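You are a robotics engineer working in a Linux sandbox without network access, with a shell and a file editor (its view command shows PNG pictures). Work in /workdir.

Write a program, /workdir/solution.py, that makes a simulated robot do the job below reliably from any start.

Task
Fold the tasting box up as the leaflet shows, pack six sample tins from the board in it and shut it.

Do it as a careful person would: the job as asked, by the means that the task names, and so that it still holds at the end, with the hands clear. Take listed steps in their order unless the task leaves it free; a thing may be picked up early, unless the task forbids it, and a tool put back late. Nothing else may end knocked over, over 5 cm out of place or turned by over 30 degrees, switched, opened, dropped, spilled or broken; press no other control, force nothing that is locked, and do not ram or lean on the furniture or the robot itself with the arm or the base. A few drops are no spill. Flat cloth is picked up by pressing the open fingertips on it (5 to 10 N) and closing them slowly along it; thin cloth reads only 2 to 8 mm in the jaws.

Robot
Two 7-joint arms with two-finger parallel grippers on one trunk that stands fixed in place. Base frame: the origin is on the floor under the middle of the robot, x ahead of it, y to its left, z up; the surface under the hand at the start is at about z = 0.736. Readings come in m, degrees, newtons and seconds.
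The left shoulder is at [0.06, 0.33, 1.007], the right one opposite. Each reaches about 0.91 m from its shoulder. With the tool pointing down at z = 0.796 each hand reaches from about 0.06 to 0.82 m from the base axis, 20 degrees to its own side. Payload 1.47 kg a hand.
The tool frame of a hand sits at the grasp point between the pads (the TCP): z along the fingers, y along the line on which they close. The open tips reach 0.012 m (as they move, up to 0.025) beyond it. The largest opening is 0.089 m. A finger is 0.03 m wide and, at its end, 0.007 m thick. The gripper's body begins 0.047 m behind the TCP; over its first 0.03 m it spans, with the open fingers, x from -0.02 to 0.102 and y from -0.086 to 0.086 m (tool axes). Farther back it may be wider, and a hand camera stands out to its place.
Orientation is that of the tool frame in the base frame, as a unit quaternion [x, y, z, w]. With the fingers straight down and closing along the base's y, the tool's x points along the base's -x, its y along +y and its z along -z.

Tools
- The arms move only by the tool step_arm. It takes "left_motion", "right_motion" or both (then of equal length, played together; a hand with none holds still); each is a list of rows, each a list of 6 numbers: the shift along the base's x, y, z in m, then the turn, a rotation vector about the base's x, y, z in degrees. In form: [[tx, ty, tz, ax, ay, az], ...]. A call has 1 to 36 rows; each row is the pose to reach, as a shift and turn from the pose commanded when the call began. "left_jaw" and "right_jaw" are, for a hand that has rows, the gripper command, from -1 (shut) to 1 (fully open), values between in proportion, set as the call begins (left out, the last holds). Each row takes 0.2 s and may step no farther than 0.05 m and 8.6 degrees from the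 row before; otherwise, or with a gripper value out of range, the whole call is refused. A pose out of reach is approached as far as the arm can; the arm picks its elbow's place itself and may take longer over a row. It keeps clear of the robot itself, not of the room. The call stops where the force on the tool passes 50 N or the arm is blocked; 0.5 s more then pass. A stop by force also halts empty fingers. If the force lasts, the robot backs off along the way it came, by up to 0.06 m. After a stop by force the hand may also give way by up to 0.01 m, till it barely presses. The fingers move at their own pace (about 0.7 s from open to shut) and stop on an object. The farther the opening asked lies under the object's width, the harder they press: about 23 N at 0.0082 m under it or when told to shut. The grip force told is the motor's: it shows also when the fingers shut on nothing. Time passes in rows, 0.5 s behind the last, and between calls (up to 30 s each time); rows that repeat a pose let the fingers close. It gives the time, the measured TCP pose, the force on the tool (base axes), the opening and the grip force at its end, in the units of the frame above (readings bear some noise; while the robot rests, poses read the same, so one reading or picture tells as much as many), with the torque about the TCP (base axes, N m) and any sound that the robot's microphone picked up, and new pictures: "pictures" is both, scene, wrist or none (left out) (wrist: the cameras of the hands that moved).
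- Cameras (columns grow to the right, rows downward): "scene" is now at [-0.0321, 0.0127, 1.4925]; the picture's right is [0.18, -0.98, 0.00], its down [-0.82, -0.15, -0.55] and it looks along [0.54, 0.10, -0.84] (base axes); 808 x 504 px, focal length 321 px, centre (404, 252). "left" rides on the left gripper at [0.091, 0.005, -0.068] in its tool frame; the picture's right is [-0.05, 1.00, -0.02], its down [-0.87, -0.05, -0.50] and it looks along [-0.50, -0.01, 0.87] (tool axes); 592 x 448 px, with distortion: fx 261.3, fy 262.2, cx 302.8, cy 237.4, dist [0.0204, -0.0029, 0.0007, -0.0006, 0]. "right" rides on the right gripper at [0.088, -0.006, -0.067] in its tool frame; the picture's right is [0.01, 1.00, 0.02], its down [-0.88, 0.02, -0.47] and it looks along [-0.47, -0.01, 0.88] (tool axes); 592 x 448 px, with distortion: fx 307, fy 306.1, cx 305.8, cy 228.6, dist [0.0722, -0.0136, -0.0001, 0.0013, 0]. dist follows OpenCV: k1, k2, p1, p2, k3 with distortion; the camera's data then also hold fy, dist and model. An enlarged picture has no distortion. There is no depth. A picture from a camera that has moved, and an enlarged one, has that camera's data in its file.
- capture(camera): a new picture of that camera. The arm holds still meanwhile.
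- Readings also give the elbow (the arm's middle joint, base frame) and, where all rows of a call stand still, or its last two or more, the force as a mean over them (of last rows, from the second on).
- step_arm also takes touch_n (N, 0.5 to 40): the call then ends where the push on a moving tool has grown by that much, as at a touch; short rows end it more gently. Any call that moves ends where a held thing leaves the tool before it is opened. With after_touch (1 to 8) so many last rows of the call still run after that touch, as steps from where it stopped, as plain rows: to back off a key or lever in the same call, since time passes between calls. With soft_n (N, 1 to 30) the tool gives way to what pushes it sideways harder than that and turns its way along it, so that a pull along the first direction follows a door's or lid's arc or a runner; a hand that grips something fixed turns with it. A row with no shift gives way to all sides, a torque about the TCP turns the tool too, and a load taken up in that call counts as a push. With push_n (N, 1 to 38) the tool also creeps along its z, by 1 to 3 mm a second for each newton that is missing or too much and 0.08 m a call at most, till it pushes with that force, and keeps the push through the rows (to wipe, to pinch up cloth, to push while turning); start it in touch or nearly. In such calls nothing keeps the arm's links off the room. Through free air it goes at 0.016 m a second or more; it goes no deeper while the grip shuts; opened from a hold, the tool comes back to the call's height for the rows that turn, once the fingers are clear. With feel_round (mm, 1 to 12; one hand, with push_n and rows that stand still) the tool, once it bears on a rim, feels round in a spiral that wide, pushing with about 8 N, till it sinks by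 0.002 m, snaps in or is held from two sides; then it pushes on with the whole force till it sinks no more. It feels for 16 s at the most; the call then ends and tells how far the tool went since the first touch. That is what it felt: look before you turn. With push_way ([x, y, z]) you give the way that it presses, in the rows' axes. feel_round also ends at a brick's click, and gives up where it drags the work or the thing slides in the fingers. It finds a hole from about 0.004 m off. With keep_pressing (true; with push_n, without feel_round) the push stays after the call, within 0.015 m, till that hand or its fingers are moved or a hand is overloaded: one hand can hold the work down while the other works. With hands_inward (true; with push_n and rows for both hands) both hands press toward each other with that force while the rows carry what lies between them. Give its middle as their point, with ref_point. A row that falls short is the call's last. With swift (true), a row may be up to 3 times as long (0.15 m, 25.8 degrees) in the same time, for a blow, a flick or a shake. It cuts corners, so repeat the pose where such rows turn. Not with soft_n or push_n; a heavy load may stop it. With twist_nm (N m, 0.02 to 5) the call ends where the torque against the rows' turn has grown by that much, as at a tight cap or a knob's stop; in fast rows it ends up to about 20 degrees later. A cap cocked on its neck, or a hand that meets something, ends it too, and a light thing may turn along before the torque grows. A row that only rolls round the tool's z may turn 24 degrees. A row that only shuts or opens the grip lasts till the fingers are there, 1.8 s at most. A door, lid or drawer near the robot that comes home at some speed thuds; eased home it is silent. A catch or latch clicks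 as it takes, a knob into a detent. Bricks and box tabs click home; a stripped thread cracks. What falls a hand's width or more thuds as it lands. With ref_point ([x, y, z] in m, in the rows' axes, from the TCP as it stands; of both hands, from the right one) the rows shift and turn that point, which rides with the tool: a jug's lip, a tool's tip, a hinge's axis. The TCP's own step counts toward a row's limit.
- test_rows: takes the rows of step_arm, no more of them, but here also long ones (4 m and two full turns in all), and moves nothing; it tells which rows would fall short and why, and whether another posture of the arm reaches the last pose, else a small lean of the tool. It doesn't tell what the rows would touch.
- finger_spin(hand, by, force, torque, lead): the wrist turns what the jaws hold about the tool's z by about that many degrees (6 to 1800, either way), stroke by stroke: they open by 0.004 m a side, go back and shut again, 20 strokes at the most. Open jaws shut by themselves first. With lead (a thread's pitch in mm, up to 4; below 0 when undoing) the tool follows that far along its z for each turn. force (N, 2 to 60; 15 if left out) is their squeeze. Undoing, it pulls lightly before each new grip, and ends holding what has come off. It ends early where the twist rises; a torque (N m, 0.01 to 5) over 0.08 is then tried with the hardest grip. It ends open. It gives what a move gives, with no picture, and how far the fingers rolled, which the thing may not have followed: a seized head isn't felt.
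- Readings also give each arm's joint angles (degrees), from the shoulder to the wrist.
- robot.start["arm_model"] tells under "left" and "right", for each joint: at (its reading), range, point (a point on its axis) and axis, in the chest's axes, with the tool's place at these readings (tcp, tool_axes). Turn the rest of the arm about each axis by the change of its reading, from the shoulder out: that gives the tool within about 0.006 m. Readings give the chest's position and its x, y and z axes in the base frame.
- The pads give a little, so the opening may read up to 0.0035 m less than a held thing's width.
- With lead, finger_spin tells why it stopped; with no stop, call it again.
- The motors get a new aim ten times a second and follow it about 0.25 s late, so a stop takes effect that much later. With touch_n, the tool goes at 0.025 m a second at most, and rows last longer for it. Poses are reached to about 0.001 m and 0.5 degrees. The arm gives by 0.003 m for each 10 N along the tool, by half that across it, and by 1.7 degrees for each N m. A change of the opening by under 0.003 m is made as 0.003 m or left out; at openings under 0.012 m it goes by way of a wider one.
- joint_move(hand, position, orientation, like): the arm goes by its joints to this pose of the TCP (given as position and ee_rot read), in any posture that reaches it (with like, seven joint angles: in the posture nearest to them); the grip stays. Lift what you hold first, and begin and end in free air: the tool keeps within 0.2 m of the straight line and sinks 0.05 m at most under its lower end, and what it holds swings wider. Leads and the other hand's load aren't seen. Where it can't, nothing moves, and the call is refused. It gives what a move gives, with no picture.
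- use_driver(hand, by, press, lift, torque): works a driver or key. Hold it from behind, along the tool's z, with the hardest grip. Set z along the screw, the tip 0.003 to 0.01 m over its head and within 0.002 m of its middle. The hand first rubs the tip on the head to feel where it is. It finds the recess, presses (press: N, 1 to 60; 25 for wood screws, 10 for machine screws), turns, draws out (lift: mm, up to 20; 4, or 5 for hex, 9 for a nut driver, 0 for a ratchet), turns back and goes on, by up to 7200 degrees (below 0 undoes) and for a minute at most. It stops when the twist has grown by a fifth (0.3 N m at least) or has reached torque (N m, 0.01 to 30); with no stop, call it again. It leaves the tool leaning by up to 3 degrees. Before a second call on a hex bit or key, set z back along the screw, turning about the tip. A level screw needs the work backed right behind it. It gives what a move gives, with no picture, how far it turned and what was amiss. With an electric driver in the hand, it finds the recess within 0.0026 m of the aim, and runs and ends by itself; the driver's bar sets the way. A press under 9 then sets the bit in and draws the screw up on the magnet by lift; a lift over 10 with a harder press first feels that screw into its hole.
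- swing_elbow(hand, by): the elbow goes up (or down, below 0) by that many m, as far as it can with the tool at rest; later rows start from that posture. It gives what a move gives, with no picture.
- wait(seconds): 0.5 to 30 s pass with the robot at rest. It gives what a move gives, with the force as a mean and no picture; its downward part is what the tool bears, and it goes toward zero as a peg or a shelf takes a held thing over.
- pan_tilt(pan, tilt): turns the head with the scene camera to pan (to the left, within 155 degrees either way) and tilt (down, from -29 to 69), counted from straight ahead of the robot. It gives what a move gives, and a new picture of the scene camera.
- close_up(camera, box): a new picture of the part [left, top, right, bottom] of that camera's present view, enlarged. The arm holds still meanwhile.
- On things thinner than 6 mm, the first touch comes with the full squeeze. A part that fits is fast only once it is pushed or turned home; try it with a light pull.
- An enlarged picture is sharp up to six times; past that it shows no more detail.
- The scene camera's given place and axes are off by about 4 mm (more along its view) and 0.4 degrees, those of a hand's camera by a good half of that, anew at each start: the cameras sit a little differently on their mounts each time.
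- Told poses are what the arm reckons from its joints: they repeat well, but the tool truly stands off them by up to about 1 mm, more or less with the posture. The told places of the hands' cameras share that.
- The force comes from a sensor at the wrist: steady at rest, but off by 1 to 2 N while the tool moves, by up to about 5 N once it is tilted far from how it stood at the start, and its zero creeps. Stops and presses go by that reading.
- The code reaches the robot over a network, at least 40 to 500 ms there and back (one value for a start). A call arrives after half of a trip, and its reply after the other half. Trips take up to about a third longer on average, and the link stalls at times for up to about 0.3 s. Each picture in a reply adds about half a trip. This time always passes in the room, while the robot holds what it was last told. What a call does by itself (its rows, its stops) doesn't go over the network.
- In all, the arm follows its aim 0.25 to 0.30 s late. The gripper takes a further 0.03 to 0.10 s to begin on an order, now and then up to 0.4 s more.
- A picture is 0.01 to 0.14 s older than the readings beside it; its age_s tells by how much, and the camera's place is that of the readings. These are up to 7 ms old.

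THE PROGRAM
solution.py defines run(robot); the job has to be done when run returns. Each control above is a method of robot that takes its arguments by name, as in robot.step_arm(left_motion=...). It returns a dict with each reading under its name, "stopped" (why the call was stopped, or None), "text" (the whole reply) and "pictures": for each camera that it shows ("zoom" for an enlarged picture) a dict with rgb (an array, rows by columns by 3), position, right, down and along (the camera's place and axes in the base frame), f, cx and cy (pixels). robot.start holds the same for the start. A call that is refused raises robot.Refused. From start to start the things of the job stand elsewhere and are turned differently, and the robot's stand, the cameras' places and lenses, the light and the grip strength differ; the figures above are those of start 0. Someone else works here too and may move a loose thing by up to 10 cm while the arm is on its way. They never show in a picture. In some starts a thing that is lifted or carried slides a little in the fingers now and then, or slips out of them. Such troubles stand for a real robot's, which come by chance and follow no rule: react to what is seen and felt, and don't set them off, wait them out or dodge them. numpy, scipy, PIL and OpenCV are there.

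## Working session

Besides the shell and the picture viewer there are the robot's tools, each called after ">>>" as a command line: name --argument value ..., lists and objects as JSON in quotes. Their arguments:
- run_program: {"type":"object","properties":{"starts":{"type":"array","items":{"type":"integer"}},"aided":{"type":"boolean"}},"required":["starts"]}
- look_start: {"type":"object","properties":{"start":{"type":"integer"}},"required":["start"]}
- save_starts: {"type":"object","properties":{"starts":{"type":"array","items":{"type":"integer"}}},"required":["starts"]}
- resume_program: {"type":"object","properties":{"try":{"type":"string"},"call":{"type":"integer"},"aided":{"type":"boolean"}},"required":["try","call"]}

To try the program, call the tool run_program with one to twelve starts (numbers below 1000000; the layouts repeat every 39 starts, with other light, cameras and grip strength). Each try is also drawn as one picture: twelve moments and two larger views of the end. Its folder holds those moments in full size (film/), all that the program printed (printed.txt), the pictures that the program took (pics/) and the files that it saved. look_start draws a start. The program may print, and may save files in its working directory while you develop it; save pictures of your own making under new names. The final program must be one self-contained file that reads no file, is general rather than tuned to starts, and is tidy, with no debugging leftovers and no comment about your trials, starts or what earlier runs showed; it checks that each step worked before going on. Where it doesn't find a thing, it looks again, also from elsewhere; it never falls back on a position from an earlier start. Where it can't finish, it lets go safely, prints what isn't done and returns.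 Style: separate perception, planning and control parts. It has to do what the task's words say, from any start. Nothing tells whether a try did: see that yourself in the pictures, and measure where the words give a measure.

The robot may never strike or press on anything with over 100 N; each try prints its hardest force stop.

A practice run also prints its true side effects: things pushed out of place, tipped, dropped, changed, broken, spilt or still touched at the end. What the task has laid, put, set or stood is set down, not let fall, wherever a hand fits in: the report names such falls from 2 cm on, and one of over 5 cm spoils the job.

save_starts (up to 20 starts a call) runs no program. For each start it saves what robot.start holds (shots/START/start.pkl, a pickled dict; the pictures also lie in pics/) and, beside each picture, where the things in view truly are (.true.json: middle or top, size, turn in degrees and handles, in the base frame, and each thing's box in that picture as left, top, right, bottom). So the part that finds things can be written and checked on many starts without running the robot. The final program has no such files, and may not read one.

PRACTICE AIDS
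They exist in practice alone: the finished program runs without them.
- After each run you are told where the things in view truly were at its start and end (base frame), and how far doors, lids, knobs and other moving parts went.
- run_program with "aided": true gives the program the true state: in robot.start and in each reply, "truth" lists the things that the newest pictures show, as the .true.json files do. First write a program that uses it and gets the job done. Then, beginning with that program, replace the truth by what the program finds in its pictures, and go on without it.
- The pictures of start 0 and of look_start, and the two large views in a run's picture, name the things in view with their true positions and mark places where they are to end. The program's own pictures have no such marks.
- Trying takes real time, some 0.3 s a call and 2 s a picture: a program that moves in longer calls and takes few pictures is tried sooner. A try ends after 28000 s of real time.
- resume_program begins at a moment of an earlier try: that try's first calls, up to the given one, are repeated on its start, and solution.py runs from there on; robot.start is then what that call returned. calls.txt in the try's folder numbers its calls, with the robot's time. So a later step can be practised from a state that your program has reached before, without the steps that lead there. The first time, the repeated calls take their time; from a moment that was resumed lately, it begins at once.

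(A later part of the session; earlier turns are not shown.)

```bash
cd /workdir && sed -n 620,1230p solution.py
```

```text
            return box
        return found if agreement > 0.55 and np.linalg.norm(found.origin - box.origin) < span + self.play else None

    def best_fold(self, box, choices):
        """The box with the choice of folds that suits the picture best; among like ones, the nearest to its own."""
        outline = self.outline(box)
        return box.bent(max(choices, key=lambda folds: outline.score(box.bent(folds))
                            - 3 * max(abs(angle - box.folds[name]) for name, angle in folds.items())))

    def calibrate(self, box, views):
        """Find the cameras' errors from several views of the blank. Gives its true place and the left arm's error."""
        mounts = list(self.mounts.values())
        cameras = [next(k for k, mount in enumerate(mounts) if mount is view.mount) for view in views]
        doubt = np.array([[30, 30, 3], [1.3, 1.3, 0.01], [1, 1, 1], [4, 4, 8], [0.4] * 3, *[[2.2, 2.2, 3.3], [0.22] * 3] * 2])

        def misses(values):
            change, arm_error, fringe, *errors = np.split(values, [3, 6, 9, 15, 21])
            return [seen.misses(box.moved(*change + arm_error * (k == 1)), errors[k]) - fringe[k] * seen.found
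                    for seen, k in zip(edges, cameras)]

        found, values = box, np.concatenate([np.zeros(9), *mounts])
        for reach in (32, 16, 8, 5):
            edges = [self.outline(found, view).edges(found, reach) for view in views]
            values = robust_fit(lambda v: np.concatenate(misses(v)), values, doubt.ravel() / 3, reach / np.array([1, 2, 3, 5, 5]))
            for mount, error in zip(mounts, values[9:].reshape(3, 6)):
                mount[:] = error
            found = box.moved(*values[:3])
            self.table = Table(self.table.view, box.level)
            self.table.mark_obstacles(found)
        if min(np.mean(seen.found & (np.abs(miss) < 2.5)) for seen, miss in zip(edges, misses(values))) < 0.5:
            raise Failure("the cameras do not agree on the blank's place")
        self.play = 2.5
        return found, values[3:6]

    def tins(self, view, low, high, box):
        """The middles of the tins that stand upright within a rectangle: in the box, on the board's wood or on the table."""
        board = box.level + BOARD_HEIGHT
        wood = view.at(view.warmth, TABLE.points, board) > self.table.grey + 0.25
        wood &= view.cover(TABLE, box.slabs(), board) == 0
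        level, tins = board + TIN_HEIGHT, []
        for ring in find_rings(view, low, high, level):
            on_table, in_box, on_board = (
                np.append(shadow(np.append(ring, level), view.camera().p, ground + TIN_HEIGHT), ground + TIN_HEIGHT / 2)
                for ground in (box.level, box.level + CARD, board))
            on_wood = TABLE.at(wood, circle(on_board, 42)).mean() > 0.22
            if TABLE.at(self.table.inside, ring[None]) > 0 and abs(box.beyond_walls(in_box)) > 13:
                tins.append(in_box if box.holds(in_box) else on_board if on_wood else on_table)
        return tins

    def glints(self, view, low, high, box):
        """Bright spots within a rectangle, each with its strength. The bare metal of a fallen tin makes one."""
        grid, level = Grid(low, high, 2), box.level + 28
        places, white = np.insert(grid.points, 2, level, -1), view.at(view.white, grid.points, level)
        seen = np.isfinite(white) & (view.cover(grid, view.hiders, level) == 0)
        free = seen & (TABLE.at(self.table.inside, places) > 5) & (box.local(places)[..., 0] < 90)
        if not free.any():
            return []
        white = ndimage.gaussian_filter(np.where(seen, white - np.percentile(white[free], 70), 0), 1.5)
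        around = ndimage.percentile_filter(white, 75, footprint=np.pad(np.zeros((29, 29)), 1, constant_values=1))
        shine = (white - np.maximum(around, 0)) * free
        peaks = (shine > 0.12) & (shine == ndimage.maximum_filter(shine, 15))
        return list(zip(shine[peaks], places[peaks]))


# ======================================================================================
# Planning: where the box is to lie
# ======================================================================================

SHOULDERS = {1: np.array([60, 330, 1007.0]), -1: np.array([60, -330, 1007.0])}
WRIST_REACH = 700
WRIST_NEAREST_X = 235

Needs = namedtuple("Needs", "left_wrist right_wrist clear supported")


def border(*corners):
    """Closely spaced points round a polygon."""
    corners = np.array(corners, float)
    return np.vstack([np.linspace(a, b, int(np.linalg.norm(b - a) / 25) + 1, endpoint=False)
                      for a, b in zip(corners, np.roll(corners, -1, 0))])


BLANK_RIM = border(*mirrored((-172, 82), (-124, 134), (224, 122), (286, 66)))
TRAY_RIM = border(*mirrored((-71, 88), (123, 88), (150, 122), (224, 122), (286, 66)))

TRAY_WORK = Needs(left_wrist=mirrored((12, 198), (215, 120)),
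                  right_wrist=[(-52, 10), *mirrored((-165, 125), (-230, 120))],
                  clear=np.vstack([BLANK_RIM, BLANK_RIM / 2, border((-197, -20), (-197, 50)), border((-40, -180), (110, -180))]),
                  supported=[(12, 145), (-185, 35), (200, 60)])
LID_WORK = Needs(left_wrist=mirrored((197, 185), (350, 25)),
                 right_wrist=mirrored((31, 40)),
                 clear=np.vstack([TRAY_RIM, TRAY_RIM / 2, border((-95, -45), (-95, 25)), border((150, -170), (300, -170))]),
                 supported=[(197, 132), (-60, 75), (300, 25)])


def spread(poses, points):
    """Points of the box frame for each of many (x, y, yaw) poses of the box."""
    places = (poses[:, :2] @ (1, 1j))[:, None] + np.exp(1j * np.radians(poses[:, 2:])) * (np.asarray(points) @ (1, 1j))
    return np.stack([places.real, places.imag], -1)


def reach_margin(wrists, side):
    spare = WRIST_REACH - np.linalg.norm(wrists - SHOULDERS[side][:2], axis=-1)
    return np.minimum(spare, wrists[..., 0] - WRIST_NEAREST_X)


def margins(poses, needs, table):
    """For each pose of the box, the least room to spare while the work is done there."""
    return np.nan_to_num(np.hstack([reach_margin(spread(poses, needs.left_wrist), 1),
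                                    reach_margin(spread(poses, needs.right_wrist), -1),
                                    TABLE.at(table.clear, spread(poses, needs.clear)),
                                    TABLE.at(table.inside, spread(poses, needs.supported))]), nan=-999).min(1)


def better_place(box, needs, table, slack):
    """The (x, y, yaw) to which the box should go for the work, or None if that gains no more than the slack."""
    poses = np.vstack([[*box.origin[:2], box.yaw], np.mgrid[380:640:6, 0:420:6, 55:101:5].reshape(3, -1).T])
    margin = np.concatenate([margins(part, needs, table) for part in np.array_split(poses, 8)])
    merit = np.minimum(margin, 25) - 0.2 * np.abs(poses[:, 2] - 85) - 0.01 * np.linalg.norm(poses[:, :2] - (480, 130), axis=1)
    best = merit[1:].argmax() + 1
    if margin[best] < -25:
        raise Failure("there is no room to work on the box")
    return None if 52 < box.yaw < 103 and margin[0] > min(margin[best], 18) - slack else poses[best]


class Grip(namedtuple("Grip", "side spot may_lean")):
    """Where a hand takes hold to slide the box."""

    def lean(self, distance):
        """How far the hand leans toward its shoulder at this distance from it: for reach, yet with the wrist bent."""
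        return np.interp(distance, [230, 780], [-18, 33]) * self.may_lean


DRAG_SPOTS = {-1: {"floor": (0, 0), "inner wall": (-138, 0), "left front ear": (-92, 78), "right front ear": (-92, -78)},
              1: {"tuck": (258, 0), "left wing": (203, 85), "right wing": (203, -85), "left back ear": (90, 85)}}

Slide = namedtuple("Slide", "grips frames cost")


def distance_to_arm(points, wrists, side):
    arm, points = wrists - SHOULDERS[side][:2], points - SHOULDERS[side][:2]
    share = np.clip((points * arm).sum(1) / (arm * arm).sum(1), 0, 1)
    return np.linalg.norm(points - share[:, None] * arm, axis=1)


def plan_slide(box, goal, grips, table):
    """How the box gets to the goal clear of other things, with the grips in reach and the arms apart."""
    start = np.array([*box.origin[:2], box.yaw])
    rim = TRAY_RIM if box.has_tray else BLANK_RIM

    def poses(detour):
        corners = [start, start + (*detour[:2], 0), goal + (*detour[2:], 0), goal]
        return np.vstack([np.linspace(a, b, count + 1)[1:] for a, b, count in zip(corners, corners[1:], (3, 20, 3))])

    def cost(detour):
        path, wrists = poses(detour), {}
        outline = spread(path, rim)
        spare = [TABLE.at(table.clear, outline).min(1) - 25, TABLE.at(table.inside, outline).min(1) + 50,
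                 outline[..., 0].min(1) - 190]
        for grip in grips:
            tip = spread(path, [grip.spot])[:, 0]
            away = tip - SHOULDERS[grip.side][:2]
            distance = np.linalg.norm(away, axis=1, keepdims=True)
            wrists[grip.side] = tip - 272 * sin(grip.lean(distance)) * away / distance
            spare += [2 * (reach_margin(wrists[grip.side], grip.side) - 15), 2 * (TABLE.at(table.inside, tip) - 40)]
        spare += [distance_to_arm(wrists[-side], wrists[side], side) - 180 for side in wrists if -side in wrists]
        return (np.minimum(np.nan_to_num(spare, nan=-200), 0) ** 2).sum() + 0.02 * detour @ detour

    detour = np.zeros(4)
    if np.linalg.norm((goal - start) * (1, 1, 4)) > 60:
        detour = optimize.minimize(cost, detour, method="Powell", options={"direc": 20 * np.eye(4), "xtol": 0.05, "ftol": 0.01}).x
    path = np.vstack([start, poses(detour)])
    gone = np.append(0, np.linalg.norm(np.diff(path, axis=0) * (1, 1, 4), axis=1).cumsum())
    path = np.transpose([np.interp(sweep(0, gone[-1], 16), gone, values) for values in path.T])
    return Slide(grips, [Frame((x, y, box.level), yaw) for x, y, yaw in path], cost(detour))


def plan_drag(box, goal, table):
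    """A slide with both hands on panels that lie flat. Small panels far apart turn the blank best."""
    flat = [name for name, slab in zip(PANELS, box.slabs()) if slab[:, 2].max() < box.level + 8]
    choices = [[Grip(side, spot, True) for name, spot in DRAG_SPOTS[side].items() if name in flat] for side in (-1, 1)]
    return min((plan_slide(box, goal, grips, table) for grips in product(*choices)),
               key=lambda slide: slide.cost - 10 * np.linalg.norm(np.subtract(*[grip.spot for grip in slide.grips])))


# ======================================================================================
# Planning: the hands' ways, in the box frame
# ======================================================================================

SHUT_TIP = np.array([0, 0, tip_reach(0)])
EDGE_GAP, HOOK_GAP, ROLL_GAP, REROLL_GAP, LOCK_GAP, WIPE_GAP, STRADDLE_GAP = 58, 34, 34, 52, 40, 20, 70
FRONT_V = 10
FRONT_WALL, BACK_WALL = Flap(-69, FRONT_V, -U, 48.3), Flap(69, 0, U, 48.3)
LID_LENGTH = 127.7


def placed(point, R, spot=SHUT_TIP):
    """The tool pose with attitude R that puts a spot of the tool on a point."""
    return Pose(np.asarray(point, float) - R @ spot, R)


def raised(pose, height):
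    return Pose(pose.p + height * Z, pose.R)


def against(point, way, R, off=0):
    """Shut fingers that push the given way on the card at a point of its middle plane."""
    reach = ((finger_points(0) - SHUT_TIP) @ R.T @ way).max()
    return placed(point - way * (reach + CARD / 2 + off), R)


def standby_pose(box, side):
    return placed(np.array((40, 340, 130) if side > 0 else (20, -260, 130)) @ box.R, attitude(-V))


def hold_pose(side, u, v, lean):
    """Shut fingers on the flat card, with the hand leant toward its own end of the box."""
    R = attitude(V if v > 0 else -V, side * U, lean)
    return placed((u, v, CARD), R, lowest_spot(R, 0))


def drag_pose(frame, grip):
    """Shut fingers on the flat card, with the hand leant toward its shoulder."""
    point = np.array([*grip.spot, CARD])
    away = (point - frame.local(SHOULDERS[grip.side])) * (1, 1, 0)
    R = attitude(away, -away, grip.lean(np.linalg.norm(away)))
    return placed(point, R, lowest_spot(R, 0))


def pinch_pose(v):
    """The fingers on both sides of the finished front wall."""
    return placed((-66, v, 16), attitude(-V))


def hook_attitude(flap, lean):
    return attitude(U if abs(flap.out @ V) > 0.5 else -V, flap.out, lean)


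def edge_pose(flap, angle, depth, height):
    """The outer finger's pad pressed on a flap's cut edge, its tip this high over the table at angle 0.

    The arm gives far more across than upward, so the depth is taken almost level.
    """
    R = hook_attitude(flap, 4)
    point = flap.crease + flap.length * flap.ray(angle) - depth * flap.ray(angle / 3) + (height - 1) * flap.ray(angle + 90)
    return placed(point, R, pad_spot(R, flap.out, EDGE_GAP))


def push_pose(flap, angle, lean, depth=0):
    """The outer finger's pad behind a raised flap, reaching a little way past its edge."""
    R = hook_attitude(flap, lean)
    point = (flap.crease + (flap.length - depth) * flap.ray(angle) + CARD / 2 * flap.ray(angle - 90)
             - 10 * flap.ray(max(angle, 90 - lean)))
    return placed(point, R, pad_spot(R, flap.out, HOOK_GAP))


def rest_angle(peak):
    """Where a crease springs back to."""
    return 0.57 * (peak - 13)


def bend_way(flap, peak):
    """Down behind a flap that was lifted and let go, staying clear of the table, and over with it to the peak."""
    low = np.degrees(np.arcsin(13.6 / flap.length))
    catch = [(40, -18), (low + 8, -12), (low, -8), (low, -3), (low, 1), (low + 2, 3)]
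    return ([push_pose(flap, angle, 16, depth) for angle, depth in catch]
            + [push_pose(flap, a, np.interp(a, [20, 50, 120], [16, 8, 4]), np.interp(a, [50, 90], [4, 0]))
               for a in sweep(low + 7, peak, 8)])


def ease_way(flap, peak):
    """Back with the flap from its peak, and off it."""
    end = rest_angle(peak) - 14
    return [push_pose(flap, a, 4, np.interp(a, [end, end + 40], [-14, 0])) for a in sweep(peak - 15, end, 18)]


def ear_pose(sign, end, angle):
    """Shut fingers behind an ear. They push low down, or the side would tilt and jam the ear on the floor."""
    crease = np.array([65.5 * end, 86.5 * sign, 11 if end > 0 else 14])
    ray, way = (end * U * cos(a) - sign * V * sin(a) for a in (angle, angle + 90))
    return against(crease + 45 * ray, way, attitude(U, end * U, 15 if end > 0 else 27))


def nudge_way(sign):
    """Shut fingers set a side exactly upright."""
    steps = [(108, 64), (108, 34), (98, 34), (92, 34), (88, 34), (84.5, 34), (84.5, 34), (84.5, 34), (98, 34)]
    R = attitude(U, (10 if sign > 0 else -2) * V - 30 * U, 31)
    return [against(np.array([-35, sign * v, z]), -sign * V, R) for v, z in steps]


def front_up_way():
    """Behind the lifted front flap, up with all of it to crease the front wall, and back."""
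    flap = Flap(-69, FRONT_V, -U, 98)
    steps = [(26, 10, -7), (16, 18, -17), (8.8, 18, -12), (8.8, 18, -4), (8.8, 18, 1), (9.5, 18, 4),
             *[(a, np.interp(a, [20, 60, 90], [18, 6, 14]), 5) for a in sweep(11, 104, 6)]]
    back = [*[(a, np.interp(a, [60, 90], [0, 14]), 3) for a in sweep(92, 45, 12)], (45, 0, -18)]
    return [push_pose(flap, *step) for step in steps], [push_pose(flap, *step) for step in back]


def inner_pad_pose(u, z, lean, gap):
    R = attitude(-V, -U, lean)
    return placed((u, FRONT_V, z), R, pad_spot(R, U, gap))


def roll_pose(wall, bend, lean):
    """The inner fingertip on the inner wall. It presses close to the rim, or the rim's own crease might not give."""
    flap, R = FRONT_WALL, attitude(-V, -U, lean)
    spot, points = pad_spot(R, U, ROLL_GAP), finger_points(ROLL_GAP)
    finger = (points[points[:, 1] * spot[1] > 0] - spot) @ R.T
    slope = max(wall + bend, 90 - lean)
    way = flap.ray(slope + 90)
    edge = flap.crease + flap.length * flap.ray(wall) + 6.3 * flap.ray(wall + 0.7 * bend) + 45 * flap.ray(wall + bend)
    overlap = np.interp(wall + bend, [70, 110], [18, 29])
    return placed(edge - overlap * flap.ray(slope) - way * ((finger @ way).max() + 0.5), R, spot)


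def roll_way():
    """Raise the front wall by the inner wall, then curl that over it."""
    return ([roll_pose(a, np.interp(a, [40, 60], [18, 35]), np.interp(a, [30, 85], [15, 42])) for a in sweep(30, 90, 7)]
            + [roll_pose(90, bend, 42) for bend in sweep(42, 130, 7)])


def reroll_way():
    """The outer finger raises a front wall whose inner wall is already curled over."""
    steps = [(-85, 62, 42), (-55, 65, 42), (-34, 67, 42), (-32, 55, 40), (-34, 42, 38)]
    return [inner_pad_pose(*step, REROLL_GAP) for step in steps]


def lock_way():
    """The fingers go down on both sides of the curled wall."""
    return [inner_pad_pose(*step, LOCK_GAP) for step in ((-36, 38, 25), (-32, 32, 10), (-32, 24, 0), (-32, 6, 0))]


def wipe_pose(u, z):
    return inner_pad_pose(u, z, 0, WIPE_GAP)


def rim_pose(v, z):
    """Shut fingers over the inner edge of the rim."""
    return placed((-62, v, z), attitude(-V))


def wing_pose(angle):
    """The fingers on both sides of the lid's left wing, with the back wall raised by the angle."""
    swing = turn(-V, angle)
    return placed(BACK_WALL.crease + swing @ ((178, 79.5, 21) - BACK_WALL.crease), swing @ turn(U, 4) @ attitude(-U, U, 49))


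def lid_end(wall, lid):
    return BACK_WALL.crease + BACK_WALL.length * BACK_WALL.ray(wall) + LID_LENGTH * BACK_WALL.ray(wall + lid)


def lid_pose(wall, lid, along, lean=45, off=0):
    """Shut fingers on the outside of the lid, this far along it."""
    slope = max(wall + lid, 90 - lean)
    point = lid_end(wall, lid) - (LID_LENGTH - along) * BACK_WALL.ray(slope)
    return against(point, BACK_WALL.ray(slope + 90), attitude(-V, U, lean), off)


def lid_up_way(last):
    """From beyond the lid's end in under it, and up with it till the back wall stands at the last angle."""
    return ([lid_pose(20, 0, 127, off=25), lid_pose(13, 0, 127, off=15)]
            + [lid_pose(a, np.interp(a, [25, 45], [0, 9]), 105) for a in sweep(13, last, 7)])


def straddle_pose(lid, off=0):
    """One finger behind the back wall, so that the box cannot slide off, and one on the lid."""
    lean = np.interp(lid, [58, 90], [40, 25])
    R, u = attitude(-V, U, lean), 70.5 + off - STRADDLE_GAP * cos(lean)
    return placed((u, 0, 49.8 + ((69 - u) * cos(lid) + CARD / 2) / sin(lid)), R, pad_spot(R, -U, STRADDLE_GAP))


def front_tip_pose(u, z):
    """Shut fingers, slanting in from the front, with their lower corner at this place."""
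    R = attitude(-V, -U, 47)
    return placed((u, 0, z), R, lowest_spot(R, 0))


def tuck_pose(lid, tuck):
    """Shut fingers on the face of the lid's front flap, above the front wall."""
    R, hinge = attitude(-V, -U, 45), lid_end(90, lid)
    ray, way = BACK_WALL.ray(90 + lid + tuck), BACK_WALL.ray(180 + lid + tuck)
    points = finger_points(0)
    return placed(hinge + min(30, hinge[2] - 64) * ray - CARD / 2 * way, R, points[(points @ R.T @ way).argmax()] * (0, 1, 1))


# ======================================================================================
# Planning: the tins
# ======================================================================================

SLOTS = [np.array([u, v, CARD + TIN_HEIGHT / 2]) for u in (29, -25) for v in (-51, 51, 0)]
BY_WALL, BY_FACES = (tip_reach(38) - 5) * Z, (tip_reach(21) + 4) * Z


class Grasp(namedtuple("Grasp", "R spot gap")):
    """The hand's attitude in the room, the place of the tin's middle in the tool frame, and the opening before."""

    def at(self, middle):
        return placed(middle, self.R, self.spot)


def in_reach(tin):
    return reach_margin(tin[:2], -1) > -30


def looks_round(box, place):
    """Fingertip points and camera sides, in the box frame, for looks at a place from three sides."""
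    away = unit((place - SHOULDERS[-1]) * (1, 1, 0))
    point = place + 85 * Z + away * min(0, WRIST_REACH - apart(place, SHOULDERS[-1]))
    return [(box.local(point), turn(Z, yaw - box.yaw) @ away) for yaw in (-120, 0, 120)]


def emptiest(places, tins, enough):
    """The first of the places that no tin is near."""
    return max(places, key=lambda place: min([enough] + [apart(tin, place) for tin in tins]))


def plan_grasp(middle, axis, others, box, table):
    """The grasp that leaves the hand most room. With the camera on the label's side, it can also right the tin."""
    on_board = middle[2] > box.level + 17 and not box.holds(middle)
    if abs(axis[2]) > 0.95:
        ways = [turn(Z, yaw) @ U for yaw in range(-90, 90, 10)]
        grasps = [Grasp(attitude(way, way, 25 if on_board and axis[2] < 0 else 0), BY_WALL, 56) for way in ways]
    else:
        ways = [axis * (1, 1, 0), -axis * (1, 1, 0)]
        grasps = ([Grasp(attitude(way), BY_WALL + (shift, 0, 3), 56) for way in ways for shift in (0, 8, -8)]
                  + [Grasp(attitude(np.cross(Z, way)), BY_FACES, 38) for way in ways if abs(axis[2]) < 0.4])

    def merit(grasp):
        p, R = grasp.at(middle)
        fingers, (u, v, z) = p + finger_points(grasp.gap) @ R.T, box.local(p + R @ (112, 0, -50))
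        low = fingers[:, 2].min()
        room = [15, (box.beyond_walls(fingers) * np.sign(box.beyond_walls(middle))).min() - 4,
                reach_margin((p - 247 * R[:, 2])[:2], -1) + 35,
                max(abs(v) - 115, -90 - u, z - max(55, u - 50)),
                abs(wrap(bearing(R[:, 0]) - bearing(SHOULDERS[-1] - p))) - 10,
                *[apart(finger, tin) - TIN_RADIUS for finger in fingers for tin in others if tin[2] + TIN_HEIGHT / 2 > low]]
        if low < box.level + BOARD_HEIGHT and not box.holds(middle):
            room.append(TABLE.at(table.clear, fingers).min())
        return min(room) + 12 * (R[:, 0] @ axis > 0.3 and min(room) > 1) - 0.02 * abs(wrap(bearing(R[:, 0]) + 45))

    return max(grasps, key=merit)


def slot_pose(box, slot):
    """The jaws stand diagonally in the box, where there is room for them between the tins."""
    return placed(slot, box.R @ attitude(-U - V), BY_WALL)


def righting_pose(box, place, grasp, axis):
    """Sets a fallen tin down, leaning so far that it tips onto its bottom, or else so that the next grasp can do that."""
    held = axis @ grasp.R
    R = box.R @ (attitude(-V) if abs(held[1]) > 0.7 else attitude(U, -U, 50 if held[0] > 0.3 else 0))
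    x, y, z = R @ held
    return placed(place + Z * (TIN_RADIUS * np.hypot(x, y) + TIN_HEIGHT / 2 * (abs(z) - 1)), R, grasp.spot)


# ======================================================================================
# Control: the arms
# ======================================================================================

OUT_OF_REACH = "the pose is out of reach"


class Arm:
    """One arm's readings and the pose it was last sent to."""

    PARKS = {1: (540, 520, 1045), -1: (570, -380, 1045)}
    POSTURE = np.array([-20, 10, 5, 90, 0, 85, 0])

    def __init__(self, rig, side):
        self.rig, self.name, self.side, self.error = rig, SIDES[side], side, np.zeros(3)
        self.aim, self.shutting = self.pose, False

    def _read(self, key):
        return np.array(self.rig.state[f"{self.name}_{key}"], float)

    @property
    def pose(self):
        return Pose(self._read("position") * 1000 - self.error, Rotation.from_quat(self._read("ee_rot")).as_matrix())

    @property
    def force(self):
        return self._read("ft_force")

    @property
    def gap(self):
        return float(self._read("finger_gap")) * 1000

    @property
    def tip_height(self):
        return self.pose.p[2] + (finger_points(self.gap) @ self.pose.R[2]).min()

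    @property
    def laden(self):
        """Whether the fingers were shut on something as thick as a tin."""
        return self.shutting and self.gap > 15

    @property
    def joints(self):
        return self._read("joint angles")

    @property
    def twisted(self):
        """Whether the shoulder or the wrist has flipped over, which leaves it little range."""
        return self.joints[1] < 0 and abs(self.joints[0]) > 115 or abs(self.joints[4]) > 100

    def wrist(self, pose):
        return pose.p - 247 * pose.R[:, 2] - SHOULDERS[self.side]

    def solids(self):
        """Convex solids that hold the hand and the forearm."""
        def block(xs, half_width, zs):
            return np.array([(x, y, z) for x in xs for y in (-half_width, half_width) for z in zs])

        (p, R), gap = self.pose, self.gap
        hand = [np.vstack([block((-21, 21), gap / 2 + 19, (-20, 30)), block((-24, 24), 58 + 0.41 * gap, (-25, -50))]),
                block((-64, 45), 72, (-45, -160)), block((40, 122), 35, (-50, -130)), block((-70, 70), 70, (-160, -310))]
        joint = block((-75, 75), 75, (-60, 60))
        return [p + part @ R.T for part in hand] + [np.vstack([joint + p - 247 * R[:, 2], joint + self._read("elbow") * 1000])]

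    def shifted(self, shift):
        return Pose(self.aim.p + shift, self.aim.R)

    def correct(self, error):
        """Take a steady error out of the arm's readings."""
        self.error, self.aim = self.error + error, self.shifted(-error)

    def go(self, *way, gap=None, **options):
        return self.rig.move({self: way}, {} if gap is None else {self: gap}, **options)

    def rise(self, height, **options):
        """Straight up into free air, where the measured pose is the commanded one."""
        if self.aim.p[2] < height - 1:
            stop = self.go(self.shifted(Z * (height - self.aim.p[2])), **options)
            self.aim = self.pose
            return stop
        return None

    def swing(self, goal):
        """Poses to the goal that turn the hand the way round which its last joint allows."""
        def split(R):
            axis = np.cross(-Z, R[:, 2])
            size = np.linalg.norm(axis)
            tilt = axis / max(size, 1e-9) * np.arctan2(size, -R[2, 2])
            return tilt, bearing(Rotation.from_rotvec(-tilt).apply(R[:, 0]))

        (tilt0, yaw0), (tilt1, yaw1) = split(self.aim.R), split(goal.R)
        roll = self.joints[6] * self.side - (bearing(self.wrist(goal)) - bearing(self.wrist(self.aim)))
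        change = wrap(yaw1 - yaw0 + roll) - roll
        return [Pose(self.aim.p + (goal.p - self.aim.p) * k,
                     Rotation.from_rotvec(tilt0 + (tilt1 - tilt0) * k).as_matrix()
                     @ turn(Z, yaw0 + change * k) @ attitude(U))
                for k in np.linspace(0, 1, int(abs(change) / 20) + 2)[1:]]

    def fly(self, goal, gap):
        stop = self.go(*self.swing(goal), gap=gap, step=60, angle=21, swift=True)
        self.aim = self.pose
        if stop not in (None, OUT_OF_REACH):
            raise Failure(f"the {self.name} hand met something on its way")
        return stop

    def park(self, height):
        """Out of the scene camera's view, where the joints can also be sorted out with little motion."""
        goal = Pose(np.array(self.PARKS[self.side], float), attitude(U))
        if np.linalg.norm(goal.p - self.aim.p) > 10:
            self.rise(height)
            self.fly(goal, 0)
        for swivel in (0, 15, -15, 30):
            if np.abs(self.joints - self.POSTURE).max() > 70:
                with suppress(self.rig.robot.Refused):
                    like = self.POSTURE + swivel * np.array([-1, 0, 1, 0, 0, 0, 0])
                    self.rig.take(self.rig.robot.joint_move(hand=self.name, position=(goal.p / 1000).tolist(), like=like.tolist(),
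                                                            orientation=Rotation.from_matrix(goal.R).as_quat().tolist()))
                    self.aim = self.pose

    def travel(self, goal, height, gap=None):
        """Up to a safe height and across to above the goal; again from its parking place if the arm arrives twisted."""
        above = Pose(np.append(goal.p[:2], max(height, goal.p[2])), goal.R)
        self.rise(height)
        if self.fly(above, gap) or self.twisted:
            self.park(height + 60)
            if self.fly(above, gap):
                raise Failure(f"the {self.name} hand cannot reach its place")


class Rig:
    """Both arms: turns ways through poses into rows."""

    ROWS = 36

    def __init__(self, robot):
        self.robot, self.state, self.clicks = robot, robot.start, 0
        self.left, self.right = Arm(self, 1), Arm(self, -1)
        self.arms = (self.left, self.right)

    def other(self, arm):
        return self.right if arm is self.left else self.left

    def solids(self):
        return self.left.solids() + self.right.solids()

    def take(self, reply):
        self.state = reply
        self.clicks += sum(line.count("click") for line in reply["text"].splitlines() if "heard" in line)

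    def wait(self, seconds):
        self.take(self.robot.wait(seconds=seconds))

    def _rows(self, ways, step, angle):
        rows, last = {arm: [] for arm in ways}, [arm.aim for arm in ways]
```

```bash
cd /workdir && sed -n 1230,1560p solution.py
```

```text
        rows, last = {arm: [] for arm in ways}, [arm.aim for arm in ways]
        for poses in zip(*ways.values()):
            legs = [(b.p - a.p, turn_between(a.R, b.R)) for a, b in zip(last, poses)]
            size = max(max(np.linalg.norm(d) / step, np.linalg.norm(w) / angle) for d, w in legs)
            for k in np.linspace(0, 1, max(1, int(np.ceil(size - 1e-6))) + 1)[1:]:
                for arm, a, (d, w) in zip(ways, last, legs):
                    rows[arm].append(Pose(a.p + d * k, rotation(w * k) @ a.R))
            last = poses
        return rows

    def move(self, ways, gaps=None, step=40, angle=8, laden=False, patience=6, **options):
        """Move the given arms together, each through its list of poses. Gives what stopped them, if anything."""
        rows, jaws = self._rows(ways, step, angle), {}
        for arm, gap in (gaps or {}).items():
            jaws[f"{arm.name}_jaw"], arm.shutting = float(np.clip(gap / OPEN * 2 - 1, -1, 1)), gap == 0
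        motions = {f"{arm.name}_motion": [[*((q.p - arm.aim.p) / 1000).tolist(), *turn_between(arm.aim.R, q.R).tolist()]
                                          for q in poses[:self.ROWS]] for arm, poses in rows.items()}
        self.take(self.robot.step_arm(**motions, **jaws, **options))
        stop, short = self.state["stopped"], re.search(r"out of reach.*?row (\d+)", self.state["text"])
        for arm, poses in rows.items():
            arm.aim = arm.pose if stop or short else poses[:self.ROWS][-1]
        # Card that was only leaning on both fingers also stops a call when it comes free.
        freed = stop and not laden and re.search(r"row (\d+).*held thing left", stop)
        if stop and not freed:
            return stop
        done = min(int(freed[1]), len(poses) - 1) if freed else int(short[1]) if short else self.ROWS
        if done >= len(poses) or not patience:
            return OUT_OF_REACH if short else stop
        return self.move({arm: poses[done:] for arm, poses in rows.items()}, None, step, angle, laden, patience - 1, **options)


# ======================================================================================
# Control: the job
# ======================================================================================

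class Job:
    """The steps of the job. The box lies with its lid to the left, and its front toward the tins."""

    GAZES = ((18, 53), (0, 48), (35, 58))

    def __init__(self, robot):
        self.robot, self.rig = robot, Rig(robot)
        self.left, self.right = self.rig.arms
        self.eyes = Eyes(robot, self.rig.solids)
        self.box = Box((500, 150, 738), 90)
        self.gaze = self.holding = self.anchor = self.stands = None

    # ---- moving in the box frame

    def go(self, arm, *way, **options):
        """Move through poses of the box frame; a stop on the way is a failure unless a touch was sought."""
        stopped = arm.go(*[self.box.pose(pose) for pose in way], **options)
        if stopped and "touch_n" not in options:
            raise Failure(f"the {arm.name} hand was stopped: {stopped}")
        return stopped

    def hover(self, arm, pose, gap=None, height=105):
        arm.travel(self.box.pose(pose), self.box.level + height, gap)

    def approach(self, arm, pose, gap, height=105):
        """Come down on a pose from above, after a last look at the box."""
        self.hover(arm, pose, gap, height)
        self.relocate(strictly=self.holding is None)
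        self.go(arm, raised(pose, 4), pose, step=12)

    def grip(self, arm, gap):
        arm.go(arm.aim, gap=gap)

    def force(self, arm):
        return arm.force @ self.box.R

    def stand_by(self, arm):
        if self.holding and self.holding[0] is arm:
            self.holding = None
        self.hover(arm, standby_pose(self.box, arm.side))

    def note_hold(self, arm, *spot):
        self.holding, self.anchor = (arm, *spot), arm.pose.p

    def hold(self, arm, u, v, lean=35):
        """Pin the card to the table with shut fingers."""
        if self.holding != (arm, u, v):
            self.stand_by(self.rig.other(arm))
            self.holding = None
            self.approach(arm, hold_pose(arm.side, u, v, lean), 0)
            self.note_hold(arm, u, v)
            arm.go(*[arm.aim] * 5, push_n=34, soft_n=1, keep_pressing=True, push_way=[0, 0, -1])
            arm.aim = arm.pose
            self.relocate(strictly=True)

    def let_go(self):
        """Open what is pinched or caught and lift both hands off, the one that holds the box last."""
        last = self.holding[0] if self.holding else self.right
        for arm in (self.rig.other(last), last):
            if 1.5 < arm.gap < 19:
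                self.grip(arm, arm.gap + 20)
            if arm.gap > 1.5 and arm.rise(self.box.level + 85, touch_n=8):
                self.grip(arm, OPEN)
            arm.rise(self.box.level + 125)
        self.holding = None

    def park(self, *arms):
        for arm in arms:
            arm.park(self.box.level + 170)

    # ---- looking

    def survey(self):
        """With the hands out of the way, map the table and find the box on it."""
        self.let_go()
        self.park(*self.rig.arms)
        for gaze in self.GAZES:
            if gaze != self.gaze:
                self.robot.pan_tilt(pan=gaze[0], tilt=gaze[1])
                self.gaze = gaze
            try:
                self.box = self.eyes.survey(self.box)
                return
            except Failure as trouble:
                print(f"{trouble}; looking again")
        raise Failure("the box was not found")

    def relocate(self, strictly=False):
        """Follow the box's small shifts. A hand that holds it tells most of them, as it goes along."""
        if self.holding:
            place = self.holding[0].pose.p
            self.box, self.anchor = self.box.moved(*(place - self.anchor)[:2], 0), place
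        found = self.eyes.track(self.box, 6 if self.holding else 12)
        if found is None and strictly:
            raise Failure("the box is not where it was")
        self.box = found or self.box

    def check_raised(self, name, least):
        self.box = self.eyes.best_fold(self.box, [{name: angle} for angle in range(0, 111, 5)])
        if self.box.folds[name] < least:
            raise Failure(f"the {name} stands at only {self.box.folds[name]} degrees")

    def look_down(self, arm, point, camera):
        """A picture by a hand's camera, with the fingertips at a point of the box frame."""
        self.hover(arm, placed(point, attitude(camera)), OPEN)
        self.rig.wait(0.5)
        return self.eyes.view(arm.name)

    def touch_level(self, arm):
        """The table's height, as this arm feels it through the blank."""
        pose = drag_pose(self.box, Grip(arm.side, (0, 0), True))
        self.approach(arm, raised(pose, 28), 0)
        if not self.go(arm, raised(pose, -25), touch_n=5):
            raise Failure("the table was not felt")
        arm.go(*[arm.aim] * 5, push_n=6, push_way=[0, 0, -1])
        arm.aim, level = arm.pose, arm.tip_height - CARD
        self.relocate(strictly=True)
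        self.park(arm)
        return level

    def feel_table(self):
        self.survey()
        self.box = self.box.at(np.append(self.box.origin[:2], self.touch_level(self.right)), self.box.yaw)
        self.survey()
        self.left.correct(Z * (self.touch_level(self.left) - self.box.level))

    def calibrate(self):
        """Look at the blank with all cameras, those of the hands from two opposite sides."""
        self.make_room(TRAY_WORK, (30, 40, 50, 60))
        views = [self.eyes.outline(self.box).view]
        for arm, u, way in ((self.left, 110, U), (self.right, -120, V)):
            views += [self.look_down(arm, u * U + 30 * camera + 150 * Z, camera) for camera in (-way, way)]
            self.stand_by(arm)
        before = self.box
        self.relocate(strictly=True)
        if np.linalg.norm(self.box.origin - before.origin) > 2:
            raise Failure("the blank was moved")
        self.box, error = self.eyes.calibrate(before, views)
        self.left.correct(error)

    # ---- placing the box

    def make_room(self, needs, slacks=(8, 11, 14, 18, 22, 30)):
        """Bring the box to where both hands can work on it."""
        for slack in slacks:
            self.survey()
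            goal = better_place(self.box, needs, self.eyes.table, slack)
            if goal is None:
                return
            if self.box.has_tray:
                self.carry(goal)
            else:
                self.drag(goal)
        raise Failure("the box did not get to where it can be worked on")

    def drag(self, goal):
        """Slide the blank under the fingertips of both hands."""
        slide = plan_drag(self.box, goal, self.eyes.table)
        grips = dict(zip((self.right, self.left), slide.grips))

        def move(frames, heights, step):
            ways = {arm: [frame.pose(raised(drag_pose(frame, grip), z)) for frame in frames]
                    for (arm, grip), z in zip(grips.items(), heights)}
            if self.rig.move(ways, step=step):
                raise Failure("the blank did not slide")

        for arm, grip in grips.items():
            self.hover(arm, drag_pose(self.box, grip), 0)
        self.relocate(strictly=True)
        move([self.box], (6, 6), 20)
        heights = np.array([-4.0, -4.0])
        stages = [([self.box], 3)] * 2 + [(slide.frames[k:k + 4], 20) for k in range(0, len(slide.frames), 4)]
        for frames, step in stages:
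            move(frames, heights, step)
            if min(arm.tip_height for arm in grips) < self.box.level + CARD / 3:
                return
            heights -= [(15 - arm.force[2]) / 4 for arm in grips]
        self.rig.move({arm: [arm.shifted(np.clip(arm.aim.p - arm.pose.p, -10, 10) * (1, 1, 0))] for arm in grips})

    def pinch_front(self, v):
        self.approach(self.right, pinch_pose(v), 30)
        self.grip(self.right, 0)
        if not 4 < self.right.gap < 14:
            raise Failure("the front wall is not between the fingers")
        self.note_hold(self.right)

    def carry(self, goal):
        """Slide the finished tray by its front wall."""
        slide = plan_slide(self.box, goal, [Grip(-1, (-66, 0), False)], self.eyes.table)
        self.pinch_front(0)
        self.right.go(*[frame.pose(pinch_pose(0)) for frame in slide.frames], laden=True)

    # ---- folding

    def lift_edge(self, arm, flap, top):
        """Press a finger pad on the cut edge of a flat flap, take it up by friction and let it spring back."""
        for squeeze, sink in ((12, 0.2), (14, 0.9), (16, 0.2)):
            self.approach(arm, edge_pose(flap, 0, -5, 5), EDGE_GAP)
            arm.aim, unloaded = arm.pose, self.force(arm)
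            self.go(arm, edge_pose(flap, 0, -4, -1), step=3)
            height = self.box.where(arm.pose)[2] - edge_pose(flap, 0, 0, 0).p[2] - sink
            bite = [(0, -4), (0, -1), (0, 2), (0, 4), (0, 5), (2, 6), (4, 7), (7, 8)]
            self.go(arm, *[edge_pose(flap, angle, depth, height) for angle, depth in bite])
            depth = 8 + np.clip((squeeze - (self.force(arm) - unloaded) @ flap.out) / 1.4, -1, 5)
            self.go(arm, *[edge_pose(flap, angle, depth, height) for angle in sweep(8, 36, 5)])
            if (self.force(arm) - unloaded) @ flap.out > 2:
                lack = np.clip((arm.aim.p - arm.pose.p)[2] + 2, 0, 4)
                way = [raised(edge_pose(flap, angle, depth, height), lack) for angle in (*sweep(40, top, 5), top, top)]
                self.go(arm, *way, raised(edge_pose(flap, top, -12, 0), 8))
                return
        raise Failure("the flap slips off the finger")

    def keep_bent(self, arm, pose, seconds):
        """A crease sets while it is held. The arm gives under the load, so it is sent on by what it lacks."""
        for _ in range(round(seconds / 1.5)):
            lack = np.clip(self.box.pose(pose).p - arm.pose.p, -5, 5)
            arm.go(*[arm.shifted(lack * (np.linalg.norm(arm.force) < 25))] * 4)

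    def crease(self, name, flap, peak, dwell):
        """Lift a flap, and bend it so far over that it springs back to where it is wanted."""
        arm, way = self.left, bend_way(flap, peak)
        if self.box.folds[name] < 15:
            self.lift_edge(arm, flap, 52)
            self.box = self.box.bent({name: rest_angle(52)})
        else:
            self.hover(arm, way[0], HOOK_GAP)
        self.relocate()
        self.go(arm, *way, gap=HOOK_GAP, step=15)
        self.keep_bent(arm, push_pose(flap, peak - 3, 4), dwell)
        self.go(arm, *ease_way(flap, peak))
        ears = [ear for ear, panel in PANELS.items() if panel.parent == name]
        self.box = self.box.bent({name: rest_angle(peak) + dwell, **dict.fromkeys(ears, -35)})
        self.stand_by(arm)
        self.relocate()
        self.check_raised(name, 45)

    def fold_side(self, sign):
        self.hold(self.right, -25, -45 * sign)
        self.crease(f"{SIDES[sign]} side", Flap(12, 86.5 * sign, sign * V, 48.2), 163, 6)

    def fold_ear(self, arm, sign, end, peak=163):
        """Swing an ear of an upright side in, far enough for it to stay at a right angle."""
        def way(*angles):
            return [ear_pose(sign, end, angle) for angle in angles]

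        self.approach(arm, *way(-58), 0, 95)
        if self.go(arm, *way(*sweep(-45, 60, 13)), touch_n=8):
            raise Failure("the ear is stuck")
        self.go(arm, *way(*sweep(72, peak, 13), *[peak] * 5, *sweep(peak - 18, 76, 20)), raised(*way(76), 55))
        self.box = self.box.bent({f"{SIDES[sign]} {'back' if end > 0 else 'front'} ear": 88})

    def fold_back_ear(self, sign):
        self.hold(self.right, -25, 45)
        self.fold_ear(self.left, sign, 1)

    def fold_front_ear(self, sign):
        self.hold(self.left, 45, 0)
        self.fold_ear(self.right, sign, -1)
        self.relocate()
        self.go(self.right, *nudge_way(sign))

    def fold_front_wall(self):
        arm, ways = self.right, front_up_way()
        self.hold(self.left, 45, 0)
        if self.box.folds["rim"] + self.box.folds["inner wall"] < 12:
            self.lift_edge(arm, Flap(-119.5, 0, -U, 49.5), 58)
            self.box = self.box.bent({"rim": 4, "inner wall": 15})
        else:
            self.hover(arm, ways[0][0], HOOK_GAP, 130)
        self.relocate()
        for way in ways:
            self.go(arm, *way, gap=HOOK_GAP, step=20)
        self.box = self.box.bent(FRONT_STATES["creased"])
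        arm.rise(arm.aim.p[2] + 35)
        self.stand_by(arm)
        if self.front_state() == "flat":
            raise Failure("the front wall still lies flat")

    def front_state(self):
        self.box = self.eyes.best_fold(self.box, FRONT_STATES.values())
        return next(state for state, folds in FRONT_STATES.items() if folds.items() <= self.box.folds.items())

    def roll_front_wall(self, way, gap):
        """Roll the inner wall over the ears, let the rim's crease set and squeeze the wall home."""
        arm = self.right
        self.hover(arm, way[0], gap, 135)
        self.go(arm, *way, step=15)
        self.keep_bent(arm, way[-1], 4.5)
        self.go(arm, *lock_way(), step=6, gap=LOCK_GAP)
        self.rig.wait(5)
        for _ in range(3):
            self.go(arm, *[inner_pad_pose(-59, 6, 0, 12)] * 3, step=4, gap=0)
            home = arm.gap < 13
            self.go(arm, *[wipe_pose(-60, 11)] * 2, gap=max(WIPE_GAP, arm.gap + 7))
            if home:
                return
```

```bash
cd /workdir && sed -n 1560,1818p solution.py
```

```text
                return
        raise Failure("the inner wall did not go home")

    def wipe_tabs(self):
        """The inner finger pushes the inner wall over the slots and drags its tabs down into them."""
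        arm = self.right
        for u in (-68, -70, -72):
            self.go(arm, wipe_pose(-57, 14), wipe_pose(u, 14), step=3, gap=WIPE_GAP)
            self.go(arm, *[wipe_pose(u, 5)] * 3, wipe_pose(-57, 5), step=1.5)
            if self.rig.clicks >= 2:
                break
        self.go(arm, inner_pad_pose(-52, 7, 0, 32), gap=32)

    def press_rim(self, v):
        """Shut fingers press the rim down, ever harder, till it lies level."""
        self.approach(self.right, rim_pose(v, 56), 0, 90)
        for z in (44, 41, 38, 35, 32):
            self.go(self.right, *[rim_pose(v, z)] * 2, step=2)
            if self.right.force[2] > 18:
                return

    def lock_front_wall(self):
        """Bring the inner wall down behind the front wall and press its tabs into their slots."""
        arm = self.right
        self.hold(self.left, 45, 0)
        state = self.front_state()
        if state == "down":
            self.approach(arm, pinch_pose(FRONT_V), 32)
        else:
            self.relocate()
            self.roll_front_wall(*((reroll_way(), REROLL_GAP) if state == "curled" else (roll_way(), ROLL_GAP)))
        self.wipe_tabs()
        if self.rig.clicks < 2:
            self.stand_by(arm)
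            if self.front_state() != "down":
                raise Failure("the inner wall sprang out again")
        self.box = self.box.squared([*FRONT_STATES["down"], "left side", "right side", "left front ear", "right front ear"])
        for v in (FRONT_V, 47, -47):
            self.press_rim(v)
            if self.rig.clicks >= 2:
                return
        self.stand_by(arm)
        self.front_state()
        raise Failure("the tabs did not click into their slots")

    def fold_wing(self, sign):
        self.hold(self.right, 150, -40 * sign, 26)
        self.crease(f"{SIDES[sign]} wing", Flap(197, 82.3 * sign, sign * V, 39.6), 162, 5)

    def fold_tuck(self):
        """The front flap is left standing out a little: its spring is what holds the lid shut."""
        self.hold(self.right, 150, 40, 26)
        self.crease("tuck", Flap(245, -25, U, 41), 143, 0)

    def raise_back_wall(self):
        """Lift the lid by a wing till a finger gets under it, then push the back wall upright."""
        arm = self.left
        self.holding = None
        self.pinch_front(-35)
        if self.box.folds["back wall"] < 15:
            self.approach(arm, wing_pose(0), 24)
            self.grip(arm, 0)
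            self.box = self.box.bent(LID_STATES["lifted"])
            self.go(arm, *[wing_pose(a) for a in (*sweep(0, 64, 7), *[64] * 14, *sweep(64, 28, 7))])
            self.grip(arm, 24)
            arm.go(arm.shifted(-45 * arm.aim.R[:, 2]))
        way = lid_up_way(92)
        self.hover(arm, way[0], 0, 170)
        self.relocate()
        self.go(arm, *way, step=30)
        self.rig.wait(4)
        self.go(arm, *way[::-1], step=30)
        self.box = self.box.bent(LID_STATES["raised"])
        self.stand_by(arm)
        self.check_raised("back wall", 30)
        self.let_go()

    # ---- packing

    def pack(self):
        """Fill the free places in the box, and look at it and the table again whenever something is amiss."""
        missed = []

        def misses(tin):
            return sum(apart(tin, place) < 15 for place in missed)

        for _ in range(14):
            sights, slots = self.look_for_tins(), self.box.world(SLOTS)
            tins = self.standing_tins(*sights)
            if sum(self.box.has_room_at(tin) for tin in tins) == len(SLOTS):
                return
            tins = [tin for tin in tins if misses(tin) < 2]
            fallen = len(tins) < len(SLOTS) and next((tin for tin in self.fallen_tins(sights, tins) if misses(tin[0]) < 3), None)
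            if fallen:
                missed += [] if self.rescue(*fallen, tins) else [fallen[0]]
                continue
            packed = [tin for tin in tins if min(apart(tin, slot) for slot in slots) < 7]
            loose = sorted((tin for tin in tins if min(apart(tin, slot) for slot in slots) >= 7), key=self.box.beyond_walls)
            if not loose:
                raise Failure(f"only {len(packed)} tins were found")
            while loose and len(packed) < len(SLOTS):
                tin = loose.pop(0)
                slot = emptiest(slots, packed + loose, 42)
                if not self.transfer(tin, slot, packed + loose):
                    missed.append(tin)
                    break
                packed.append(slot)
        raise Failure("the tins did not all get into the box")

    def look_for_tins(self):
        """Pictures of the box from above and of the table, each with the rectangle to be searched in it."""
        self.park(self.left)
        above = self.look_down(self.right, 25 * U + 150 * Z, -U)
        self.park(self.right)
        self.relocate(strictly=True)
        corners = np.array([(x, y, self.box.level + 30) for x, y in product(*TIN_AREA.T)])
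        return (above, self.box.origin[:2] - 150, self.box.origin[:2] + 150), (self.eyes.zoom(corners, 0), *TIN_AREA)

    def standing_tins(self, above, around):
        inside = [tin for tin in self.eyes.tins(*above, self.box) if self.box.holds(tin)]
        outside = [tin for tin in self.eyes.tins(*around, self.box) if not self.box.holds(tin) and in_reach(tin)]
        self.stands = self.stands or sorted(outside, key=self.box.beyond_walls, reverse=True)
        return inside + outside

    def transfer(self, tin, slot, others):
        """Move an upright tin to a place in the box, after a close look at it."""
        grasp = plan_grasp(tin, Z, others, self.box, self.eyes.table)
        self.right.travel(grasp.at(tin), self.box.level + 115, grasp.gap)
        rings = find_rings(self.eyes.view(self.right.name), tin[:2] - 36, tin[:2] + 36, tin[2] + TIN_HEIGHT / 2)
        return bool(rings) and self.move_tin(grasp.at(np.append(rings[0], tin[2])), grasp.gap, slot_pose(self.box, slot), 88)

    def fallen_tins(self, sights, standing):
        """The middle and the axis of each tin that is not among the standing ones, from looks at it from three sides."""
        glints, known = [glint for sight in sights for glint in self.eyes.glints(*sight, self.box)], list(standing)
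        for _, place in sorted(glints, key=lambda glint: -glint[0]):
            if in_reach(place) and all(apart(place, other) > 24 for other in known):
                known.append(place)
                views = [self.look_down(self.right, *look) for look in looks_round(self.box, place)]
                found = TinFit(views, standing).pose(place)
                if found:
                    yield found

    def rescue(self, middle, axis, others):
        """Stand a fallen tin on the board again; if it is upright after all, pack it."""
        grasp = plan_grasp(middle, axis, others, self.box, self.eyes.table)
        if axis[2] > 0.95:
            goal = slot_pose(self.box, emptiest(self.box.world(SLOTS), others, 42))
        else:
            stand = emptiest(self.stands or [middle], others, 70)
            self.stands.sort(key=lambda other: other is stand)
            goal = righting_pose(self.box, stand, grasp, axis)
        self.right.travel(grasp.at(middle), self.box.level + 115, grasp.gap)
        return self.move_tin(grasp.at(middle), grasp.gap, goal, 110)

    def move_tin(self, source, gap, goal, height):
        """Grip the tin below the hand, carry it at this height and set it down. If it cannot get there, it is put back."""
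        arm = self.right
        if not arm.go(raised(source, 50), raised(source, 26), step=12) and not arm.go(source, touch_n=8):
            self.grip(arm, 0)
        if not arm.laden:
            self.grip(arm, gap)
            return False
        try:
            if not self.bear(goal, height):
                return False
            self.relocate(strictly=True)
            return self.set_down(goal)
        finally:
            if self.bear(source, height):
                self.set_down(source)
            if arm.shutting and not arm.laden:
                print("a tin slipped out of the fingers; looking for it")

    def bear(self, pose, height):
        """Carry the held tin to above a pose. Tells whether it is still held."""
        arm, above = self.right, Pose(np.append(pose.p[:2], self.box.level + height), pose.R)
        if arm.laden:
            arm.rise(above.p[2], laden=True)
        return arm.laden and not arm.go(*arm.swing(above), step=30, laden=True)

    def set_down(self, pose):
        arm = self.right
        arm.go(raised(pose, 26), step=12, laden=True)
        if not arm.laden:
            return False
        arm.go(raised(pose, -5), touch_n=4, laden=True)
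        self.grip(arm, arm.gap + 8)
        return arm.pose.p[2] < pose.p[2] + 8

    # ---- shutting

    def shut(self):
        """The left hand swings the lid down while the right one steers its front flap in."""
        left, right = self.left, self.right
        self.approach(right, front_tip_pose(-68, 52), 0)
        self.go(right, front_tip_pose(-68, 44), step=4)
        self.note_hold(right)
        way = lid_up_way(90)
        self.hover(left, way[0], 0, 170)
        self.relocate()
        self.go(left, *way, step=30)
        self.go(left, lid_pose(90, 12, 65), *[lid_pose(90, a, 62 + a / 5, 49 - 0.27 * a) for a in sweep(15, 54, 6)], step=15)
        left.go(*[left.aim] * 3, gap=STRADDLE_GAP)
        self.go(left, straddle_pose(52, 6), straddle_pose(58, 4), straddle_pose(58), step=12)
        self.box = self.box.bent({"back wall": 89, "lid": 58})
        self.go(right, front_tip_pose(-70, 56), front_tip_pose(-105, 60), front_tip_pose(-100, 118), tuck_pose(58, 30), step=15)
        self.go(right, *[tuck_pose(58, tuck) for tuck in sweep(40, 112, 10)])
        steps = [(61, 112), (64, 112), (67, 112), (70, 113), (72, 113), (74, 113), (76, 111), (78, 108)]
        self.rig.move({left: [self.box.pose(straddle_pose(lid)) for lid, _ in steps],
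                       right: [self.box.pose(tuck_pose(lid, tuck)) for lid, tuck in steps]})
        self.go(right, front_tip_pose(-75, 58), front_tip_pose(-110, 62), step=10)
        self.go(left, *[straddle_pose(lid) for lid in sweep(80, 96, 2)])
        self.rig.wait(4)
        left.go(left.shifted(55 * Z), step=5)
        self.box = self.box.bent({**LID_STATES["shut"], "tuck": 88})
        self.let_go()
        self.park(left, right)
        self.rig.wait(3)
        self.check_raised("lid", 85)

    # ---- the whole

    def attempt(self, needs, step, *args):
        """Do a step; where it fails, free the hands, see to the box's place and try again."""
        for tries_left in (3, 2, 1, 0):
            try:
                if tries_left < 3 and needs:
                    self.make_room(needs)
                return step(*args)
            except Failure as trouble:
                if not tries_left:
                    raise
                print(f"{trouble}; trying again")

    def steps(self):
        """The job's parts, each with its steps and the room that these need."""
        tray = [(None, self.feel_table), (None, self.calibrate), (None, self.make_room, TRAY_WORK),
                *[(TRAY_WORK, self.fold_side, sign) for sign in (1, -1)],
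                *[(TRAY_WORK, self.fold_back_ear, sign) for sign in (-1, 1)],
                *[(TRAY_WORK, self.fold_front_ear, sign) for sign in (1, -1)],
                (TRAY_WORK, self.fold_front_wall), (TRAY_WORK, self.lock_front_wall)]
        lid = [(None, self.make_room, LID_WORK), *[(LID_WORK, self.fold_wing, sign) for sign in (1, -1)],
               (LID_WORK, self.fold_tuck), (LID_WORK, self.raise_back_wall)]
        return {"folding the box": tray + lid, "packing the tins": [(LID_WORK, self.pack)],
                "shutting the lid": [(LID_WORK, self.shut)]}


def run(robot):
    job = Job(robot)
    parts = job.steps()
    try:
        for part, steps in list(parts.items()):
            for step in steps:
                job.attempt(*step)
            del parts[part]
        print("The box is folded, packed and shut.")
    except (Failure, robot.Refused) as trouble:
        print(f"Gave up: {trouble}. Not done: {', '.join(parts)}.")
        job.let_go()
```

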